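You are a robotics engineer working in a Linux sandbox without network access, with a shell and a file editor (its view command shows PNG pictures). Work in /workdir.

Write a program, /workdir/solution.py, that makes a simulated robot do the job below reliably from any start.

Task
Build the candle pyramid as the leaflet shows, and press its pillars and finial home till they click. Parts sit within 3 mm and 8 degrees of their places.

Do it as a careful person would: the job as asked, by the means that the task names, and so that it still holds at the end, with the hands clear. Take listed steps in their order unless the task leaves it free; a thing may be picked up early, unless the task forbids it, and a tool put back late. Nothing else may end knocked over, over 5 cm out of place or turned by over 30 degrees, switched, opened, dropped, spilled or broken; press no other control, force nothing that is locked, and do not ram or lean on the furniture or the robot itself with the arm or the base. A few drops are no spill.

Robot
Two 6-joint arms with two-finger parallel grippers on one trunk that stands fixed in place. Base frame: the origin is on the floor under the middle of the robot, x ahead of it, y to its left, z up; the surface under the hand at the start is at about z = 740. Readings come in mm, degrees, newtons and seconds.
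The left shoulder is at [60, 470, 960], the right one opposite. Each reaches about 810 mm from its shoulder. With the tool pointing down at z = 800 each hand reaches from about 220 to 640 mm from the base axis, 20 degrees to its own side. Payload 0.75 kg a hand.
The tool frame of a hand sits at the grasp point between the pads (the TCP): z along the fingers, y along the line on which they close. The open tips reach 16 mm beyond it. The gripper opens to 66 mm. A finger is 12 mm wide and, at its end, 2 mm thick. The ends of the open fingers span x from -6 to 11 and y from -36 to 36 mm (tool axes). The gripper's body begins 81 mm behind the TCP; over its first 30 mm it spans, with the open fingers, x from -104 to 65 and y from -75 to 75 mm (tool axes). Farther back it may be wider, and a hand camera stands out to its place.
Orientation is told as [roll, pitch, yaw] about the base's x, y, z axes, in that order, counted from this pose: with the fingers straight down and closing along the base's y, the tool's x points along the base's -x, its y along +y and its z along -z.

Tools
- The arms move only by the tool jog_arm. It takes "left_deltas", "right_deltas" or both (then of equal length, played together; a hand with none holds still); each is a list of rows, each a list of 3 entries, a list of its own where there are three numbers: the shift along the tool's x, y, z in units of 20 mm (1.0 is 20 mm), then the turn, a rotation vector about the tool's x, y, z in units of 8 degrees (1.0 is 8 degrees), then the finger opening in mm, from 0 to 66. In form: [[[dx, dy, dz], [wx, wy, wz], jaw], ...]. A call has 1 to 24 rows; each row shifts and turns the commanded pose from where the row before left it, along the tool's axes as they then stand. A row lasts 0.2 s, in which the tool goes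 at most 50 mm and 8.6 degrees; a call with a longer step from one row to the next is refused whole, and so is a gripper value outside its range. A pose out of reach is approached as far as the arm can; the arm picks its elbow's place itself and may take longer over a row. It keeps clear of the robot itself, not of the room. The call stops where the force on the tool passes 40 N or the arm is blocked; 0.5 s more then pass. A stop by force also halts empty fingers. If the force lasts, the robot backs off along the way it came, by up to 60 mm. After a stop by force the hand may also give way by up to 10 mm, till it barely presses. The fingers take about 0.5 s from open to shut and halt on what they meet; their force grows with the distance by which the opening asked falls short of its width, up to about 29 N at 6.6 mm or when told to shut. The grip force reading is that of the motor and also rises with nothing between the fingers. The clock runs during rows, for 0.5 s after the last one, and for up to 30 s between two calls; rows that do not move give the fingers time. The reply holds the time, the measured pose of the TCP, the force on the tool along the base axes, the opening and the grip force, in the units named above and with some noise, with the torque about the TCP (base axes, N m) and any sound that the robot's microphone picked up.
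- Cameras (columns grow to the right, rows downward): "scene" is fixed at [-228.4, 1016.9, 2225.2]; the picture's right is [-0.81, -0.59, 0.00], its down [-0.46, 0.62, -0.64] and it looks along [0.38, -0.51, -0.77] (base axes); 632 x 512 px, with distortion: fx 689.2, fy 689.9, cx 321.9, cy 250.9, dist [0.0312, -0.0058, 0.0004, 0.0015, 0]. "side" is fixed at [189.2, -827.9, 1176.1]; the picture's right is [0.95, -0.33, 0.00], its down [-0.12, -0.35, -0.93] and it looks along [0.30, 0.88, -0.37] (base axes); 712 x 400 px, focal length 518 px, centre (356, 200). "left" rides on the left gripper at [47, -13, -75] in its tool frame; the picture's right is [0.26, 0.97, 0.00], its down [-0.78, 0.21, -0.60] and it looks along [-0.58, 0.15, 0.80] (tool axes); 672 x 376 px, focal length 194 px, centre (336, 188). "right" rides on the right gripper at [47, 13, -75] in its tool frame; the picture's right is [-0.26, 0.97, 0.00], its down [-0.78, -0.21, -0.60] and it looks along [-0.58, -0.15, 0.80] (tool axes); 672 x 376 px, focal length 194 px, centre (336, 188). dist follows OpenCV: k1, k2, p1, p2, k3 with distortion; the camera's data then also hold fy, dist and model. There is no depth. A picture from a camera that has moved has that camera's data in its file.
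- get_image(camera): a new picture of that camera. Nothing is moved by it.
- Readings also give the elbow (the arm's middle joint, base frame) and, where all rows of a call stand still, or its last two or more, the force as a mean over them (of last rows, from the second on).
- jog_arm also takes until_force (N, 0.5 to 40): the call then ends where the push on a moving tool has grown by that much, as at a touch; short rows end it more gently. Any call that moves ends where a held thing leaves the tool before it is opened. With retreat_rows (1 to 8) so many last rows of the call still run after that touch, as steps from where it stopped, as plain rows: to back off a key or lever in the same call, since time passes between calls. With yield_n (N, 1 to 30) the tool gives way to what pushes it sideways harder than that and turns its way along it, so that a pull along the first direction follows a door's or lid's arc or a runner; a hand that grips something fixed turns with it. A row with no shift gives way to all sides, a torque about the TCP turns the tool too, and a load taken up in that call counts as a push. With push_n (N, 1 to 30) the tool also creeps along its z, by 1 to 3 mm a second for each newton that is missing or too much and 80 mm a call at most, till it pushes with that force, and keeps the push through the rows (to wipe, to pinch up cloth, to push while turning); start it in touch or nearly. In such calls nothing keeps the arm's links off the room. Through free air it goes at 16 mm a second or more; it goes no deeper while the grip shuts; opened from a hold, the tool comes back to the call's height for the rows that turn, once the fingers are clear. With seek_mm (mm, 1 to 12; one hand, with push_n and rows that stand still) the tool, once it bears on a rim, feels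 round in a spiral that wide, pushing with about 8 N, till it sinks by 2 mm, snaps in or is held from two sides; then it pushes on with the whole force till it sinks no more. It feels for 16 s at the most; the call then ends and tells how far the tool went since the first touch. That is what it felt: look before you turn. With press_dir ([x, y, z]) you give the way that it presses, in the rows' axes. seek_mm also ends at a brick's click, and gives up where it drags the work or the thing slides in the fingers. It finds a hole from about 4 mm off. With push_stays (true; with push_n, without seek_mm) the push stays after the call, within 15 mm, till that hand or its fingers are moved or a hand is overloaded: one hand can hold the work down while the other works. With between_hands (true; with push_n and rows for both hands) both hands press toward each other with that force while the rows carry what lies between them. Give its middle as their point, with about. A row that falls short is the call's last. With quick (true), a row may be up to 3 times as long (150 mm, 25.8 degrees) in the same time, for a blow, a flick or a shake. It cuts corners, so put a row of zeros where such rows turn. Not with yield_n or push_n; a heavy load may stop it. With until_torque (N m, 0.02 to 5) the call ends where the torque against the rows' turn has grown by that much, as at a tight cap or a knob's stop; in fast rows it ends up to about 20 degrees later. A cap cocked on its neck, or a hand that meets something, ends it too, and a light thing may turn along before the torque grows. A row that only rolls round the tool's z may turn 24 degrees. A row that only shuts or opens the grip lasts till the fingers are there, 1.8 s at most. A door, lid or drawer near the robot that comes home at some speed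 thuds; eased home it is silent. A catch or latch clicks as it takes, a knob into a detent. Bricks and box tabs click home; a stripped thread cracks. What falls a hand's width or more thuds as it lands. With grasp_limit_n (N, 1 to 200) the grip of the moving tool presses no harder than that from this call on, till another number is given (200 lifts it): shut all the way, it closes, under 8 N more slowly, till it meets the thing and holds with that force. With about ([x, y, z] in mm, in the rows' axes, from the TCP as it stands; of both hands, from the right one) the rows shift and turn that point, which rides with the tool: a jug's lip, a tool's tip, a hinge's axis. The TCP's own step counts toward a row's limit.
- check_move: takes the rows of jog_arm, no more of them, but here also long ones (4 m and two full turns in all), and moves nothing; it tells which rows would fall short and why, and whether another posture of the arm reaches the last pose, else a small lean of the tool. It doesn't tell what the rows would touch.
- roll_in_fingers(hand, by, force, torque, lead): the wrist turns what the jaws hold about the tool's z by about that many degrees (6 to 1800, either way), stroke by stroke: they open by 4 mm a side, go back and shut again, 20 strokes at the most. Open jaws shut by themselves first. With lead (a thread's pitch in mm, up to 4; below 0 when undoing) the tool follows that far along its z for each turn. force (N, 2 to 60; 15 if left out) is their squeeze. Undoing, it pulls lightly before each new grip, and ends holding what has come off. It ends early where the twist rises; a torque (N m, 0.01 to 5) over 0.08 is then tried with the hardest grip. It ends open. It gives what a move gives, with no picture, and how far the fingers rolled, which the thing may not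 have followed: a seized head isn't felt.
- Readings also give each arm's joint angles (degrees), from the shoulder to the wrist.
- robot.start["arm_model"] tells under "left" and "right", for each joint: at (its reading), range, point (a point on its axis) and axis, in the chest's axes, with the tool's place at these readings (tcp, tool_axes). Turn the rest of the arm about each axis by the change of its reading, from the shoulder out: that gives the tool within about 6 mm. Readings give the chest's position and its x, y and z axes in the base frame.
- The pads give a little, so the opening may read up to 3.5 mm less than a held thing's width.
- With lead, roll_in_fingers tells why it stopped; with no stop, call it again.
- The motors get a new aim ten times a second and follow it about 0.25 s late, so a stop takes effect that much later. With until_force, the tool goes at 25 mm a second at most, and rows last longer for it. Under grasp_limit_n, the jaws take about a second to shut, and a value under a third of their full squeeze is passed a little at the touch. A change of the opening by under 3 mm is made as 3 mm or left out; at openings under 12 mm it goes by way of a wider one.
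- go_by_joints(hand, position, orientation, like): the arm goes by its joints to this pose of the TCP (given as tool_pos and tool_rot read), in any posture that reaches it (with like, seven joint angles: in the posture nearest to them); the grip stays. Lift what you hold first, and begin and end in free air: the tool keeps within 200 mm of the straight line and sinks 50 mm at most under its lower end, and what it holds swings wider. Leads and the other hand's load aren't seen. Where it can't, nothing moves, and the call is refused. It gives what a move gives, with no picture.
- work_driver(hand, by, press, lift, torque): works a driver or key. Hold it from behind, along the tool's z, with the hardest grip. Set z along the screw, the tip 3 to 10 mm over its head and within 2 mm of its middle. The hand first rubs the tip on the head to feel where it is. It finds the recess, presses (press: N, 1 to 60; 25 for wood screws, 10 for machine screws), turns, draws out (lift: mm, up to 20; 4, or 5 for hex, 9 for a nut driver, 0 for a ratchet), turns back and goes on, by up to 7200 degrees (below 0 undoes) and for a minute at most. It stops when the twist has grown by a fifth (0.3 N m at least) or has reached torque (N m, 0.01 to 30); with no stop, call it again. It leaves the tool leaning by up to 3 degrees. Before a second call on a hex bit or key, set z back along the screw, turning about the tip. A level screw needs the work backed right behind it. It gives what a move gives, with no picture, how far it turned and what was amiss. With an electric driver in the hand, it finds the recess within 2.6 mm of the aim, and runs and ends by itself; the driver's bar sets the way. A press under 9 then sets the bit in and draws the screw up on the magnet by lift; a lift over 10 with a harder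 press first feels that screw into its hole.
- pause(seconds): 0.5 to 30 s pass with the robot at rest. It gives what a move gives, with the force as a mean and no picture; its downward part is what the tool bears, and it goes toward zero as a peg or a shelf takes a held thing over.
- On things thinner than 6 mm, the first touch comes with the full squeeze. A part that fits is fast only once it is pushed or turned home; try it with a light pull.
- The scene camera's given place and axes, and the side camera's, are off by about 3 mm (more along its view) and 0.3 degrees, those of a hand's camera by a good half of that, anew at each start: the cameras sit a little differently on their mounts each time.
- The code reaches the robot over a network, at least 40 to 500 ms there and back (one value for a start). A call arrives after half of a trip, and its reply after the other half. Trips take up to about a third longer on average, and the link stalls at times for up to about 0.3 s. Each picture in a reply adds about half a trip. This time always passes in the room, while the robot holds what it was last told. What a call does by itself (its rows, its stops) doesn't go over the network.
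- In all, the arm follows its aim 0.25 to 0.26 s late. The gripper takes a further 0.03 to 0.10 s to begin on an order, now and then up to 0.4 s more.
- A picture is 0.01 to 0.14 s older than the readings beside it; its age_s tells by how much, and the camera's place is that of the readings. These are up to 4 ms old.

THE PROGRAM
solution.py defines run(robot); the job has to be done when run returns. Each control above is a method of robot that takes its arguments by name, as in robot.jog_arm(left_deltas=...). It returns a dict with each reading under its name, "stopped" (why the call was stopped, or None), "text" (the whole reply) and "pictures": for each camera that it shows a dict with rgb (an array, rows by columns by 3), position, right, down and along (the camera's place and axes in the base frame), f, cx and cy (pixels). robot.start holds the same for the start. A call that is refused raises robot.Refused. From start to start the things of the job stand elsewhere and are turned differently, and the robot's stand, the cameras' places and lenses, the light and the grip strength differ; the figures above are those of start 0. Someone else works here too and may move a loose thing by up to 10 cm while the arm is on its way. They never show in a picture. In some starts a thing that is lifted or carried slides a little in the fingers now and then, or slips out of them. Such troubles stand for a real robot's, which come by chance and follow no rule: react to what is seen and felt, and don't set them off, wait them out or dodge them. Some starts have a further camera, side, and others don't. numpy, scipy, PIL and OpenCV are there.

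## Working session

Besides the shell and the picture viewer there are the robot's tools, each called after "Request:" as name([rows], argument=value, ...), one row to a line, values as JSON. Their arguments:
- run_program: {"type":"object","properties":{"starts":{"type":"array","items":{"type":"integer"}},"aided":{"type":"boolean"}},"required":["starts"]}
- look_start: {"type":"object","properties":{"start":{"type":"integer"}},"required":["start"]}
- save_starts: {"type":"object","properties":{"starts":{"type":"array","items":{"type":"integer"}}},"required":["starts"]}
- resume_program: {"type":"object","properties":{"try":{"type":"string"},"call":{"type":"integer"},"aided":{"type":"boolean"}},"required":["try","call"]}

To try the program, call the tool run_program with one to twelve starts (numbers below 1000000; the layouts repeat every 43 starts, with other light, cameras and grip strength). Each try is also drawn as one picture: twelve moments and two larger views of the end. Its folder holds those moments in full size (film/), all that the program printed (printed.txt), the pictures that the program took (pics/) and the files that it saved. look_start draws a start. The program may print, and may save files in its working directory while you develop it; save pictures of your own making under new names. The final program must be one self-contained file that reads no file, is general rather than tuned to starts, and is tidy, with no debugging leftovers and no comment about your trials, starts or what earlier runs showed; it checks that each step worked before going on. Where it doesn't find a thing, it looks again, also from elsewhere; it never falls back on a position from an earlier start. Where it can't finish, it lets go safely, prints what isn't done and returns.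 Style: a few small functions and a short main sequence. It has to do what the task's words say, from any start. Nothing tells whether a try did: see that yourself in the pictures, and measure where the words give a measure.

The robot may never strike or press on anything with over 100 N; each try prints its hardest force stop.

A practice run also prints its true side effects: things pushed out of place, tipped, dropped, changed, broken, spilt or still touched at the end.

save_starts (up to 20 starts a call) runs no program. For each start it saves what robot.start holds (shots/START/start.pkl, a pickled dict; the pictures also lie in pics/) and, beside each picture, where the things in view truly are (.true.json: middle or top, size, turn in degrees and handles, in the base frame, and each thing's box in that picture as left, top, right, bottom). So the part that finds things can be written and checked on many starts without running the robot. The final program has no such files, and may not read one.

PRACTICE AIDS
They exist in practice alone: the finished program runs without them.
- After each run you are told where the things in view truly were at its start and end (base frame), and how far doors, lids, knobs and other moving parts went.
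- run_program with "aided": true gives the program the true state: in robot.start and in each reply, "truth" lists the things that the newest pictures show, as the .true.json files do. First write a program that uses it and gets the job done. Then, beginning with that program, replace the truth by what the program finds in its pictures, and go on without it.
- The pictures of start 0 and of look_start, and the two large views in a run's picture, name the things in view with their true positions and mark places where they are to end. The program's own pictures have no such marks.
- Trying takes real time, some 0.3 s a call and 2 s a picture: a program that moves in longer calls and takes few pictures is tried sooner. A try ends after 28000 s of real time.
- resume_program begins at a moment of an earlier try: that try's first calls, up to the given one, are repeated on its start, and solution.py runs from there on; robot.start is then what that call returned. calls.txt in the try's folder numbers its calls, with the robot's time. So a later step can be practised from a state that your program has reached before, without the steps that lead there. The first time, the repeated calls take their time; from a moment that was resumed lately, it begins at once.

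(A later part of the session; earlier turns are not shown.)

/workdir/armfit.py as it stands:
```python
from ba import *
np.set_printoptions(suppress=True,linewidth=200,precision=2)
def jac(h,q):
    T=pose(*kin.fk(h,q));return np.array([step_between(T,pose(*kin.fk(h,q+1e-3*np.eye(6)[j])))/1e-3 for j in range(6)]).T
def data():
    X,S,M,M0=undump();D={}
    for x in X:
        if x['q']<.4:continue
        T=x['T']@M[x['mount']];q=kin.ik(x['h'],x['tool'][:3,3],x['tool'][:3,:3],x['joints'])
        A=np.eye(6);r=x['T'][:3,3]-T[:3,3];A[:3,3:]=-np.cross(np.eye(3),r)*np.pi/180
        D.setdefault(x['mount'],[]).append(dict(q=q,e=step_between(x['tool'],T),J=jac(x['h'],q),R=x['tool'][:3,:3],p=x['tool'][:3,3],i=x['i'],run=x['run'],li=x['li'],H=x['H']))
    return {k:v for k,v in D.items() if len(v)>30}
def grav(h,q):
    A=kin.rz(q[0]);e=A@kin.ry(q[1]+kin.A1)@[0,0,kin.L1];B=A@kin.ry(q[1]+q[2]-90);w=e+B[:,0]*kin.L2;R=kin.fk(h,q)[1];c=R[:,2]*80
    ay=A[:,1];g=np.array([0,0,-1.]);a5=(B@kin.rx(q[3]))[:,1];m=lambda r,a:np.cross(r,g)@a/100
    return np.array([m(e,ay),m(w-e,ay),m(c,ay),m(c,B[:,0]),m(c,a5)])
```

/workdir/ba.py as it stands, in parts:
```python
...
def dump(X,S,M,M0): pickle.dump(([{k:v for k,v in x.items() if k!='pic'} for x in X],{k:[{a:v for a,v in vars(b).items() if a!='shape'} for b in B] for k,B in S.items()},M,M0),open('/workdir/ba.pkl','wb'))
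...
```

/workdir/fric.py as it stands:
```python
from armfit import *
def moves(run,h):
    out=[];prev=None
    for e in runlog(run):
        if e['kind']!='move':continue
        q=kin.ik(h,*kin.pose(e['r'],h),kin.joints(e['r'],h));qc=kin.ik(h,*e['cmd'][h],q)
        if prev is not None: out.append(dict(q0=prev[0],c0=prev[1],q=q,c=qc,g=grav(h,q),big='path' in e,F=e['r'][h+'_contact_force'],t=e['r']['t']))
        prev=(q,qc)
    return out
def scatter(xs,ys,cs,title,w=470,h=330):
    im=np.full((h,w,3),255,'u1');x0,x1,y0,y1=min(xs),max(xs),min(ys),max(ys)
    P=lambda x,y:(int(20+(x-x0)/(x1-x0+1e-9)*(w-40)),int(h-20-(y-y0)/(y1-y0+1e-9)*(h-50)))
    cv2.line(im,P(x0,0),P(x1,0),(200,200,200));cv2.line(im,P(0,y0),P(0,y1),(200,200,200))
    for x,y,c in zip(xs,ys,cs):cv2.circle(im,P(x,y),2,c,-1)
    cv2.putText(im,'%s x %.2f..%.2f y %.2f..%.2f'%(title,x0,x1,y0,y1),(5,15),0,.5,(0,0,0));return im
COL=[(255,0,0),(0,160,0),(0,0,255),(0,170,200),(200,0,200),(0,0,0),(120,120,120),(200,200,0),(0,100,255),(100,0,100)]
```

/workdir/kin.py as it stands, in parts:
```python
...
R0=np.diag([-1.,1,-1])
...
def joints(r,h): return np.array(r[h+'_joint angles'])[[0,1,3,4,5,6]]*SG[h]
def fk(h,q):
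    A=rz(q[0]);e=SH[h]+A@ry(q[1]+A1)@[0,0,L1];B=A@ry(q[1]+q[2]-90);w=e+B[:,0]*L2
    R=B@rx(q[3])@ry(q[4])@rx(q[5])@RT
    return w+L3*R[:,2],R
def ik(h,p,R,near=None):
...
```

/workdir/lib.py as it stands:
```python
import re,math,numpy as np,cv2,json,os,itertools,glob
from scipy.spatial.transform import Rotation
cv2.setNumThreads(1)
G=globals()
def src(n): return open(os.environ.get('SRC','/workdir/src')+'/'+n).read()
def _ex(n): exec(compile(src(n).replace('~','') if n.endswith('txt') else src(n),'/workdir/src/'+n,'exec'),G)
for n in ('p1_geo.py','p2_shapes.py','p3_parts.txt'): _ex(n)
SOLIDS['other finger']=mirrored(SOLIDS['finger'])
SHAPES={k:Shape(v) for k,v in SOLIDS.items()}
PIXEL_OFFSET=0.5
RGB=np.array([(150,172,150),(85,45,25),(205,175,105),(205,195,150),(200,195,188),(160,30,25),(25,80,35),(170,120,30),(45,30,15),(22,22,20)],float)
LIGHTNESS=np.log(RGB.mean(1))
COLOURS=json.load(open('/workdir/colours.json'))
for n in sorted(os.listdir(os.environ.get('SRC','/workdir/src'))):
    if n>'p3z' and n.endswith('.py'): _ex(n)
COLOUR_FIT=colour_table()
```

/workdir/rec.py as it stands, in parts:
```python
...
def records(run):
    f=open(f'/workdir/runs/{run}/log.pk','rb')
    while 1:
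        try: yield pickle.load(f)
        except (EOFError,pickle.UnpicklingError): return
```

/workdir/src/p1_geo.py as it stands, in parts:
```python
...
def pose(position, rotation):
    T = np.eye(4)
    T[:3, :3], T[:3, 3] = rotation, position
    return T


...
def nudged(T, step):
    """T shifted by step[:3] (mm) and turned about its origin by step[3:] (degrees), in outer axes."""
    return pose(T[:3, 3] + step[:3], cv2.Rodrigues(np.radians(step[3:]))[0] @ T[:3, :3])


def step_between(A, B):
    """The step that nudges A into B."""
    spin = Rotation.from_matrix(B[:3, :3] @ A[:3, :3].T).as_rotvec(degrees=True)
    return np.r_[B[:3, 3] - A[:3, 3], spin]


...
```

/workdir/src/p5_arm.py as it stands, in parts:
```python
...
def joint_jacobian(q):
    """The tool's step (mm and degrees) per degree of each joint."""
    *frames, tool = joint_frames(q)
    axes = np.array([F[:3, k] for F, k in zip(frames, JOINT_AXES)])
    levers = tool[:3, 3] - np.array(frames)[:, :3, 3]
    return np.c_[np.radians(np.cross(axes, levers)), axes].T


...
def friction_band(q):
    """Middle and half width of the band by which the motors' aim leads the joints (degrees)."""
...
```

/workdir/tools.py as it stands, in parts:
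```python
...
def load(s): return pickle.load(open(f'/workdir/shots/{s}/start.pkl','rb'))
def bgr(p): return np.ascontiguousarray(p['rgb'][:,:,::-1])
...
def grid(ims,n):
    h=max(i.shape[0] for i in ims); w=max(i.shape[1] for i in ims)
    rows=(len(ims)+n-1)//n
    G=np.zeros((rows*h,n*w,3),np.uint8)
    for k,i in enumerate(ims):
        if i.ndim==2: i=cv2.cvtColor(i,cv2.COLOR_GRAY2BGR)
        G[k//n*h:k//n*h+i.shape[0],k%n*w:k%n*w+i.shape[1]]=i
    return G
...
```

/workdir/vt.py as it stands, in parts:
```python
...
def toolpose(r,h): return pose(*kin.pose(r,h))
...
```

```bash
cd /workdir; export OMP_NUM_THREADS=1 OPENBLAS_NUM_THREADS=1; cat > /tmp/a.py <<'E'
import sys; sys.path.insert(0,'/workdir')
from vt import *
from rec import records
from fric import scatter,COL
D=[]
for s in (1,4,5,7,11):
    N=[r for r in records(f'009_start{s}') if r['name']=='note']
    for h in ('left','right'):
        M=[r for r in N if r['side']==h]
        for a,b in zip(M,M[1:]): D.append(dict(s=s,h=h,q0=b['q0'],q=b['got'],a0=a['aim'],a=b['aim'],hd=b['heading'],hd0=a['heading'],want=b['want']))
pickle.dump(D,open('/tmp/fr.pkl','wb'))
ims=[]
for j in range(6):
    S=[d for d in D if np.abs(d['q']-d['q0']).max()<5];xs=[];ys=[];cs=[]
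    for d in S:
        G=[e for e in S if e['s']==d['s'] and e['h']==d['h']];m=np.mean([e['a'][j]-e['q'][j]-friction_band(e['q'])[0][j] for e in G if np.abs(e['q']-d['q']).max()<6])
        xs.append(np.clip(d['q'][j]-d['q0'][j],-1.5,1.5));ys.append(d['a'][j]-d['q'][j]-friction_band(d['q'])[0][j]-m);cs.append(COL[[1,4,5,7,11].index(d['s'])*2+(d['h']=='left')])
    ims.append(scatter(xs,ys,cs,'J%d lag vs dq'%(j+1)))
cv2.imwrite('v/a.png',grid(ims,3))
E
python3 /tmp/a.py
```

```text
(no output)
```

View /workdir/v/a.png

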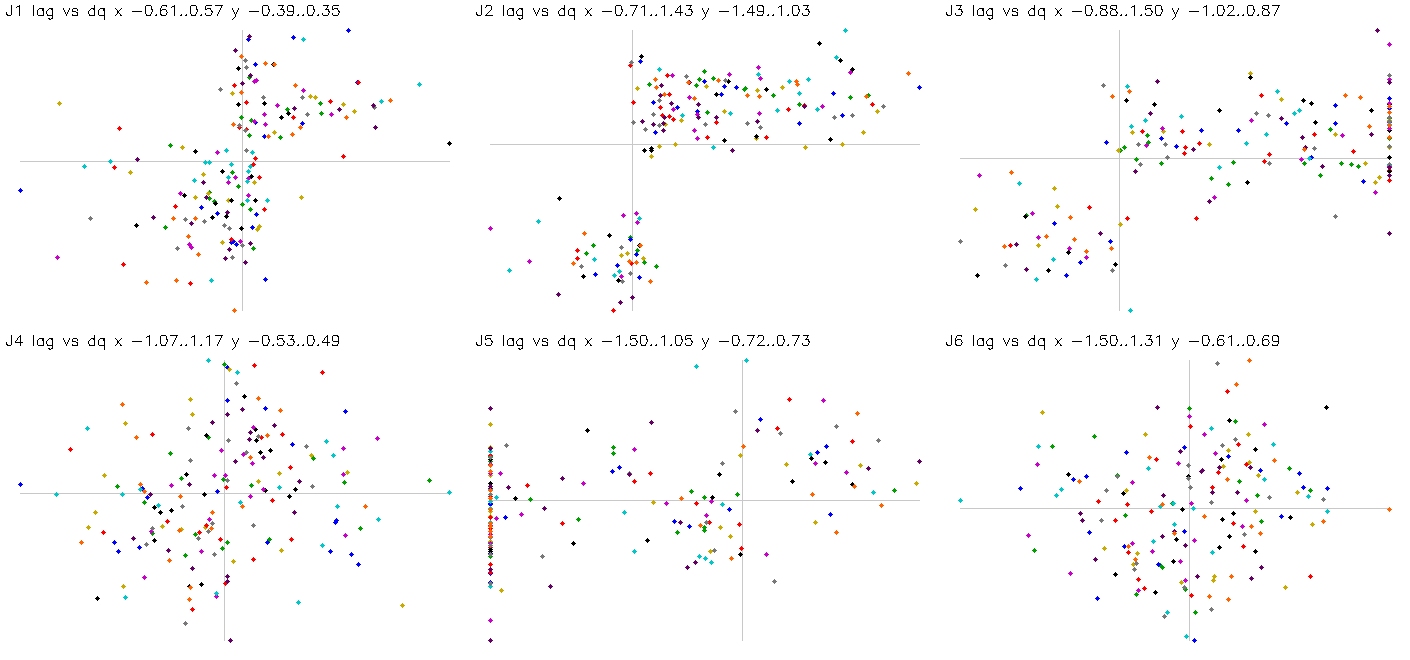

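```bash
cd /workdir; export OMP_NUM_THREADS=1 OPENBLAS_NUM_THREADS=1; cat > /tmp/a.py <<'E'
import sys; sys.path.insert(0,'/workdir')
from vt import *
np.set_printoptions(precision=2,suppress=True,linewidth=200)
D=pickle.load(open('/tmp/fr.pkl','rb'))
S=[d for d in D if np.abs(d['q']-d['q0']).max()<5]
R=[];X=[]
for d in S:
    G=[e for e in S if e['s']==d['s'] and e['h']==d['h'] and np.abs(e['q']-d['q']).max()<6]
    f=lambda e:e['a']-e['q']-friction_band(e['q'])[0]-np.sign(e['q']-e['q0'])*friction_band(e['q'])[1]*[1,1,1,.4,.6,.3]
    R.append(f(d)-np.mean([f(e) for e in G],0));X.append(joint_jacobian(d['q'])@R[-1])
R=np.array(R);print(R.std(0));print(np.corrcoef(R.T));X=np.array(X);print(X.std(0))
for s,h in ((1,'right'),(7,'left')):
  print()
  for d in [d for d in D if d['s']==s and d['h']==h][5:21]: print('daim',d['a']-d['a0'],'dq',d['q']-d['q0'],'lag',d['a']-d['q'])
E
python3 /tmp/a.py
```

```text
[0.15 0.43 0.27 0.2  0.22 0.25]
[[ 1.   -0.01  0.   -0.58  0.02  0.57]
 [-0.01  1.   -0.44  0.16  0.26 -0.09]
 [ 0.   -0.44  1.   -0.09 -0.76  0.02]
 [-0.58  0.16 -0.09  1.   -0.02 -0.79]
 [ 0.02  0.26 -0.76 -0.02  1.    0.04]
 [ 0.57 -0.09  0.02 -0.79  0.04  1.  ]]
[0.96 1.   3.37 0.3  0.3  0.17]

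daim [ 83.2   12.85 -34.75 -35.76 -21.71  96.63] dq [ 82.51  12.15 -33.85 -34.7  -20.57  95.63] lag [ 0.32 -0.19 -0.79 -0.3  -0.8   0.5 ]
daim [ 0.18  1.19  3.26  0.94 -3.36 -1.2 ] dq [ 0.29  1.43  2.16  0.55 -3.44 -0.67] lag [ 0.21 -0.43  0.31  0.09 -0.73 -0.02]
daim [-0.58 -1.38  0.11 -0.83 -0.08  0.85] dq [-0.02 -0.01  0.37 -1.07 -0.32  0.9 ] lag [-0.35 -1.8   0.05  0.32 -0.49 -0.07]
daim [-0.09  1.76  0.78  0.9  -1.36 -1.11] dq [-0.19  0.45  0.66  0.63 -1.41 -0.6 ] lag [-0.26 -0.49  0.17  0.59 -0.44 -0.58]
daim [ 0.58  0.03 -1.02  0.21  0.79 -0.23] dq [ 0.14  0.1  -0.21  0.58  0.5  -0.76] lag [ 0.19 -0.57 -0.72  0.2  -0.08 -0.03]
daim [-0.53 -1.3   0.99 -0.66 -0.76  0.69] dq [-0.02  0.02  0.32 -0.56 -0.73  0.72] lag [-0.35 -1.93  0.06  0.08 -0.18 -0.  ]
daim [-0.05  2.01  1.02  0.75 -1.64 -0.95] dq [-0.11  0.52  1.06  0.35 -1.6  -0.65] lag [-0.26 -0.43 -0.01  0.47 -0.22 -0.28]
daim [ 13.61   5.01 -17.88 -15.96   6.96  53.01] dq [ 13.47   5.07 -17.01 -15.51   6.68  52.89] lag [-0.12 -0.49 -0.88  0.03  0.06 -0.15]
daim [-0.57  0.81  3.1  -0.11 -3.45  0.13] dq [-0.61  1.    1.9   0.22 -2.76 -0.41] lag [-0.08 -0.68  0.33 -0.31 -0.63  0.39]
daim [ 0.41 -1.62  0.24 -0.24 -0.24  0.24] dq [ 0.02 -0.07  0.45 -0.4  -0.4   0.26] lag [ 0.32 -2.22  0.12 -0.15 -0.47  0.37]
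daim [ 0.2   1.88  1.01 -0.02 -1.52  0.33] dq [ 0.32  0.04  1.35 -0.04 -1.81  0.6 ] lag [ 0.21 -0.38 -0.22 -0.12 -0.17  0.09]
daim [-0.31  0.17 -0.93  0.46  0.51 -0.54] dq [ 0.04  0.36 -0.29  0.01  0.45  0.03] lag [-0.14 -0.57 -0.86  0.32 -0.11 -0.49]
daim [-0.07 -1.73  0.83  0.01 -0.37 -0.2 ] dq [-0.07  0.03 -0.07  0.57 -0.08 -0.87] lag [-0.14 -2.33  0.04 -0.23 -0.4   0.19]
daim [-0.01  2.18  1.33 -0.65 -1.94  0.79] dq [ 0.03  0.46  1.2  -0.58 -1.97  0.75] lag [-0.17 -0.61  0.17 -0.31 -0.37  0.22]
daim [-12.83 -15.44  12.52  14.61   1.46 -40.69] dq [-12.89 -13.87  12.41  14.13   0.84 -40.1 ] lag [-0.11 -2.18  0.28  0.18  0.25 -0.37]
daim [ 0.36  2.44  2.34  0.44 -3.4  -0.84] dq [ 0.04  0.84  2.56  0.66 -3.03 -1.1 ] lag [ 0.21 -0.57  0.06 -0.04 -0.11 -0.11]

daim [ 19.59  -8.01  22.92 -23.19   1.57   7.73] dq [ 19.26  -8.17  22.52 -22.68   1.46   7.55] lag [ 0.62 -1.31  0.49 -0.8   0.47  0.64]
daim [-100.22   22.07  -46.55   62.36  -27.86 -172.13] dq [ -99.89   21.01  -44.85   61.34  -27.13 -171.7 ] lag [ 0.12 -0.38 -1.17  0.23 -0.32  0.14]
daim [ 0.53  1.01  3.    0.77 -2.93 -1.06] dq [ 0.49  1.06  1.83  0.56 -2.83 -0.84] lag [ 0.16 -0.44  0.    0.44 -0.43 -0.08]
daim [-0.57 -1.66 -1.22  0.18 -0.09 -0.17] dq [-0.36  0.03 -0.46  0.51 -0.12 -0.1 ] lag [-0.04 -2.14 -0.76  0.12 -0.4  -0.15]
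daim [-0.08  2.12  2.14  0.17 -1.43 -0.72] dq [-0.04  0.88  1.    0.38 -1.46 -0.98] lag [-0.09 -0.89  0.38 -0.09 -0.37  0.11]
daim [-0.04 -1.76  0.2  -0.62  0.8   0.74] dq [-0.1  -0.19  0.04 -0.88  0.78  0.78] lag [-0.05 -2.51  0.54  0.3  -0.34 -0.12]
daim [-0.03 -0.31  0.29  0.53 -0.89 -0.71] dq [ 0.01 -0.47  0.56  0.07 -0.7  -0.14] lag [-0.1  -2.15 -0.01  0.74 -0.45 -0.66]
daim [-0.04  2.47  0.85  0.73 -1.7  -0.98] dq [ 0.01  1.02  0.71  1.17 -1.85 -1.51] lag [-0.15 -0.69  0.16  0.3  -0.33 -0.14]
daim [  4.25  -3.68  -5.69 -17.54   1.82  38.86] dq [  3.85  -2.06  -5.15 -16.95   1.86  38.4 ] lag [ 0.25 -2.31 -0.38 -0.29 -0.36  0.32]
daim [-0.43  2.43  3.17 -0.02 -3.68 -0.54] dq [ 0.07  0.63  2.85 -0.53 -3.9   0.03] lag [-0.24 -0.5  -0.07  0.22 -0.15 -0.25]
daim [-0.08  0.17 -0.91  0.54  0.49 -0.07] dq [-0.13  0.13  0.06  0.58  0.02 -0.26] lag [-0.19 -0.46 -1.04  0.18  0.32 -0.06]
daim [ 0.59  0.67  1.43 -0.38 -1.63  0.7 ] dq [ 0.38  0.78  0.15 -0.44 -0.64  0.91] lag [ 0.02 -0.58  0.25  0.24 -0.66 -0.26]
daim [-0.56 -1.83  0.37  0.39 -0.29 -0.6 ] dq [-0.08 -0.09  0.35 -0.08 -0.26 -0.02] lag [-0.45 -2.32  0.27  0.71 -0.69 -0.84]
daim [-0.13 -0.02 -0.    0.23 -0.21 -0.21] dq [-0.43 -0.06  0.07  0.8  -0.18 -0.87] lag [-0.15 -2.28  0.2   0.14 -0.72 -0.19]
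daim [ 0.5   2.43  1.07 -0.31 -1.9   0.45] dq [ 0.17  0.83  0.97 -0.04 -2.11  0.14] lag [ 0.18 -0.68  0.3  -0.13 -0.51  0.12]
daim [ 4.78 -6.08 -4.97 -4.64 14.7  10.78] dq [ 4.82 -4.85 -3.23 -4.35 13.71 10.64] lag [ 0.14 -1.91 -1.45 -0.42  0.48  0.26]
```

```bash
cd /workdir; export OMP_NUM_THREADS=1 OPENBLAS_NUM_THREADS=1; cat > /tmp/a.py <<'E'
import sys; sys.path.insert(0,'/workdir')
from vt import *
from rec import records
np.set_printoptions(precision=2,suppress=True,linewidth=200)
D=[]
for s in (1,4,5,7,11,18,21,22,35,37):
    C={};Q={}
    for r in records(f'009_start{s}'):
        if r['name']=='start':
            for h in SHOULDERS: C[h]=pose(np.array(r['reply'][h+'_tool_pos'])+[0,0,7],np.diag([-1.,1,-1]));Q[h]=kin.joints(r['reply'],h)
        if r['name']=='jog_arm':
            for h in SHOULDERS:
                if h+'_deltas' in r['args']:
                    path=[C[h]]
                    for t,w,_ in r['args'][h+'_deltas']: C[h]=C[h]@nudged(np.eye(4),np.r_[np.array(t)*20,np.array(w)*8]);path.append(C[h])
                    T=toolpose(r['reply'],h);q=kin.ik(h,T[:3,3],T[:3,:3],kin.joints(r['reply'],h));qc=kin.ik(h,C[h][:3,3],C[h][:3,:3],q)
                    D.append(dict(s=s,h=h,C=C[h],T=T,q=q,qc=qc,q0=Q[h],path=path,rows=r['args'][h+'_deltas'],t=r['reply']['t']));Q[h]=q
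pickle.dump(D,open('/tmp/fr2.pkl','wb'))
S=[d for d in D if np.abs(d['q']-d['q0']).max()>.3]
E=[]
for d in S:
    m,hf=friction_band(d['q']);dq=d['q']-d['q0'];side=np.where(np.abs(dq)>.12,np.sign(dq),np.clip((d['qc']-d['q']-m)/hf,-1,1))
    E.append(step_between(d['C'],pose(*kin.fk(d['h'],d['q']+m+side*hf*[1,1,1,.4,.6,.3]))))
E=np.array(E);print(E.mean(0),E.std(0));E=E[:,3:]-E[:,3:].mean(0)
Rc=Rotation.from_matrix([d['C'][:3,:3] for d in S]);R0=Rotation.from_matrix(np.diag([-1.,1,-1]))
reps={'quat':(lambda R:R.as_quat(),Rotation.from_quat),'rpy':(lambda R:R.as_euler('xyz'),lambda p:Rotation.from_euler('xyz',p)),'rv':(lambda R:R.as_rotvec(),Rotation.from_rotvec),'mat':(lambda R:R.as_matrix(),Rotation.from_matrix)}
for name,(f,g) in reps.items():
  for rel in (0,1):
    R=Rc*R0.inv() if rel else Rc
    for st in (.005,.01,.02,np.radians(.5),np.radians(1),1/128,1/127,1/256):
        e=(g(np.round(f(R)/st)*st)*R.inv()).as_rotvec(degrees=True);c=(e*E).sum()/np.sqrt((e*e).sum()*(E*E).sum())
        if abs(c)>.1:print(name,rel,st,c)
E
python3 /tmp/a.py
```

```text
[ 0.31  0.14  0.14  0.05 -0.02  0.  ] [1.14 1.01 1.78 0.22 0.18 0.24]
```

```bash
cd /workdir; export OMP_NUM_THREADS=1 OPENBLAS_NUM_THREADS=1; cat > /tmp/a.py <<'E'
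import sys; sys.path.insert(0,'/workdir')
from vt import *
from fric import scatter,COL
np.set_printoptions(precision=2,suppress=True,linewidth=200)
D=pickle.load(open('/tmp/fr2.pkl','rb'))
for d in D:
    m,hf=friction_band(d['q']);dq=d['q']-d['q0'];side=np.where(np.abs(dq)>.12,np.sign(dq),np.clip((d['qc']-d['q']-m)/hf,-1,1))
    d['E']=step_between(d['C'],pose(*kin.fk(d['h'],d['q']+m+side*hf*[1,1,1,.4,.6,.3])));d['last']=step_between(d['path'][-2],d['path'][-1]);d['all']=step_between(d['path'][0],d['path'][-1]);d['big']=np.abs(dq).max()>5
ims=[]
for big in (0,1):
    S=[d for d in D if d['big']==big and np.abs(d['last']).max()>0];E=np.array([d['E'] for d in S]);L=np.array([d['last'] for d in S]);print(big,len(S),E.std(0),np.percentile(np.linalg.norm(E[:,3:],axis=1),[10,30,50,70,90,99]))
    print(np.corrcoef(E.T,L.T)[:6])
    for k in (3,4,5): ims.append(scatter(np.clip(L[:,k],-1,1) if not big else L[:,k],E[:,k],[COL[0]]*len(E),'E%d vs last'%k))
cv2.imwrite('v/a.png',grid(ims,3))
for d in [d for d in D if d['s']==7 and d['h']=='left'][7:24]: print(d['E'],d['last'],len(d['rows']))
E
python3 /tmp/a.py
```

```text
0 180 [0.65 0.84 1.88 0.2  0.18 0.25] [0.16 0.26 0.33 0.41 0.52 0.67]
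[[ 1.   -0.17  0.04  0.1  -0.19  0.1  -0.2   0.25  0.14  0.04  0.07  0.19]
 [-0.17  1.    0.13  0.45  0.06  0.23  0.1  -0.13 -0.05 -0.01 -0.03 -0.08]
 [ 0.04  0.13  1.   -0.19 -0.3   0.34  0.05  0.16 -0.14  0.37  0.17  0.03]
 [ 0.1   0.45 -0.19  1.    0.11  0.02  0.   -0.06  0.03 -0.32 -0.07  0.04]
 [-0.19  0.06 -0.3   0.11  1.    0.08  0.07 -0.14  0.07 -0.1  -0.33  0.02]
 [ 0.1   0.23  0.34  0.02  0.08  1.    0.03  0.05  0.01  0.27 -0.01 -0.22]]
1 170 [1.37 1.15 1.65 0.23 0.18 0.24] [0.17 0.26 0.33 0.41 0.55 0.81]
[[ 1.    0.15 -0.09 -0.03 -0.07  0.16 -0.15  0.03 -0.    0.04 -0.09 -0.05]
 [ 0.15  1.    0.11  0.33 -0.07  0.4  -0.03  0.2   0.12  0.09 -0.05 -0.02]
 [-0.09  0.11  1.    0.18 -0.31  0.13  0.32 -0.05 -0.18  0.07  0.28  0.15]
 [-0.03  0.33  0.18  1.   -0.03  0.15  0.05  0.05  0.12 -0.42  0.04  0.29]
 [-0.07 -0.07 -0.31 -0.03  1.    0.18 -0.37  0.12  0.31 -0.03 -0.46 -0.17]
 [ 0.16  0.4   0.13  0.15  0.18  1.   -0.1   0.42  0.3   0.28 -0.18 -0.34]]
[-2.51 -0.42 -2.35  0.27  0.08 -0.12] [ -8.69 -20.03   4.66  -1.87  -1.27   0.82] 17
[-0.68  0.28 -1.38  0.17  0.12  0.01] [ 0.72 -0.41 -6.78 -0.1  -0.14 -0.03] 3
[-0.25 -0.17 -1.85  0.46 -0.11 -0.24] [-1.46 -3.82  4.31 -0.45 -0.52 -0.34] 3
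[ 1.95 -0.08 -2.72  0.42 -0.23  0.06] [-1.1   0.07 -5.24 -0.03  0.18  0.06] 4
[ 1.36 -0.38  1.82  0.04 -0.37 -0.11] [0. 0. 0. 0. 0. 0.] 3
[ 0.87 -0.64 -3.1   0.4   0.2  -0.01] [-2.11  0.86  6.51 -0.35 -0.1  -0.15] 2
[ 0.5  -0.28 -2.87  0.27  0.12 -0.01] [0. 0. 0. 0. 0. 0.] 3
[-1.02  0.33 -3.5   0.41  0.37 -0.34] [ 1.39 -0.58  1.73 -0.33 -0.54  0.15] 2
[-0.67 -0.09 -2.49  0.32  0.3  -0.34] [0. 0. 0. 0. 0. 0.] 3
[ 0.52  0.05 -2.56  0.28  0.01 -0.05] [ 1.52 -0.72 -6.26 -0.01 -0.32  0.17] 3
[ 0.39 -0.98 -1.26  0.38 -0.07 -0.03] [ 0.43 -2.13  6.71 -0.26 -0.65 -3.55] 5
[ 0.33  0.34 -1.91  0.05  0.01 -0.08] [-0.24 -0.03 -6.44 -0.07 -0.03 -0.01] 4
[ 0.42  0.14 -1.73  0.01 -0.15 -0.03] [ 1.25 -0.69  1.17  0.33 -0.32 -0.15] 2
[ 0.38  0.59 -1.38  0.28  0.17 -0.16] [ 1.65 -0.22 -7.36 -0.02 -0.02 -0.08] 2
[ 1.09  1.27 -3.23  0.39  0.37 -0.28] [-1.84 -1.29  2.26 -0.41 -0.38  0.15] 3
[-0.23  0.56 -3.32  0.59  0.23 -0.17] [ 0.06 -0.77  0.56 -0.14 -0.2   0.18] 2
[ 0.41 -0.33 -1.79  0.34 -0.03 -0.1 ] [ 0.91  0.41 -6.76 -0.17  0.06  0.11] 3
```

```bash
cd /workdir; export OMP_NUM_THREADS=1 OPENBLAS_NUM_THREADS=1; cat > /tmp/ikfit.py <<'E'
import sys; sys.path.insert(0,'/workdir')
from vt import *
np.set_printoptions(precision=3,suppress=True,linewidth=200)
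D=pickle.load(open('/tmp/fr2.pkl','rb'))
SC=np.r_[[1e-3]*3,[np.pi/180]*3]
def err(T,C): return np.r_[C[:3,3]-T[:3,3],np.degrees(cv2.Rodrigues(C[:3,:3]@T[:3,:3].T)[0][:,0])]
# linearised about the end pose of each move
for d in D:
    d['J']=joint_jacobian(d['qc'])*SC[:,None]*180/np.pi
    d['steps']=[err(a,b)*SC for a,b in zip(d['path'],d['path'][1:])][-4:]
def sim(w,lam,tp,tr,it,sub=2,hold=5):
    W=np.r_[1,1,1,w,w,w];E={};R=[]
    for d in D:
        k=(d['s'],d['h']);e=E.get(k,np.zeros(6));J=d['J']*W[:,None];M=np.eye(6)-d['J']@J.T@np.linalg.inv(J@J.T+lam**2*np.eye(6))*W
        for s in [s/sub for s in d['steps'] for _ in range(sub)]+[np.zeros(6)]*hold:
            e=e+s
            for _ in range(it):
                if e[:3]@e[:3]<tp*tp and e[3:]@e[3:]<tr*tr:break
                e=M@e
        E[k]=e;R.append(np.degrees(np.linalg.solve(d['J'],e)))
    return np.array(R)
LAG=np.array([d['qc']-d['q']-friction_band(d['q'])[0] for d in D]);DQ=np.array([d['q']-d['q0'] for d in D])
def score(R,show=False):
    out=[]
    for j in (0,2,3,4,5):
        m=np.abs(DQ[:,j])>.15;y=(LAG-R)[m,j];X=np.c_[np.sign(DQ[m,j]),np.ones(m.sum())];c=np.linalg.lstsq(X,y,rcond=None)[0];out.append(np.std(y-X@c))
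        if show:print(j,c)
    return np.array(out)
if __name__=='__main__':
    print(score(0*LAG,True));res=[]
    for w in (.05,.1,.2,.35,.6,1):
      for lam in (.01,.02,.05,.1,.2):
        for tp,tr in ((.001,.01),(.0005,.005),(.002,.01),(.001,.02),(.0002,.01),(.002,.005)):
            s=score(sim(w,lam,tp,tr,30));res.append((s.sum(),w,lam,tp,tr,s))
    for r in sorted(res,key=lambda r:r[0])[:8]:print(r)
E
time python3 /tmp/ikfit.py
```

```text
0 [0.188 0.009]
2 [0.443 0.097]
3 [ 0.1   -0.045]
4 [0.233 0.033]
5 [0.066 0.027]
[0.223 0.353 0.212 0.309 0.301]
(np.float64(1.384546026265779), 0.6, 0.05, 0.0005, 0.005, array([0.216, 0.352, 0.21 , 0.309, 0.297]))
(np.float64(1.3869293663301674), 1, 0.05, 0.0005, 0.005, array([0.217, 0.353, 0.211, 0.309, 0.297]))
(np.float64(1.3889209142786731), 0.35, 0.05, 0.0005, 0.005, array([0.214, 0.354, 0.212, 0.311, 0.298]))
(np.float64(1.3927555506284137), 0.1, 0.01, 0.0005, 0.005, array([0.22 , 0.353, 0.213, 0.309, 0.298]))
(np.float64(1.392801269729339), 0.2, 0.02, 0.0002, 0.01, array([0.219, 0.354, 0.212, 0.309, 0.299]))
(np.float64(1.392973772106843), 0.1, 0.01, 0.0002, 0.01, array([0.22 , 0.353, 0.212, 0.309, 0.299]))
(np.float64(1.3934318509836927), 0.2, 0.05, 0.0002, 0.01, array([0.22 , 0.354, 0.213, 0.31 , 0.297]))
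(np.float64(1.3934984437177156), 0.6, 0.1, 0.0002, 0.01, array([0.219, 0.353, 0.212, 0.31 , 0.3  ]))
real	0m11.115s
user	0m10.975s
sys	0m0.108s
```

```bash
cd /workdir; export OMP_NUM_THREADS=1 OPENBLAS_NUM_THREADS=1; cat > /tmp/a.py <<'E'
import sys; sys.path.insert(0,'/workdir')
from vt import *
from rec import records
P=[p for r in records('009_start35') if r['name']=='get_image' for p in r['reply']['pictures'].values()]
cv2.imwrite('v/a.png',grid([bgr(p) for p in P],3))
E
python3 /tmp/a.py
```

```text
(no output)
```

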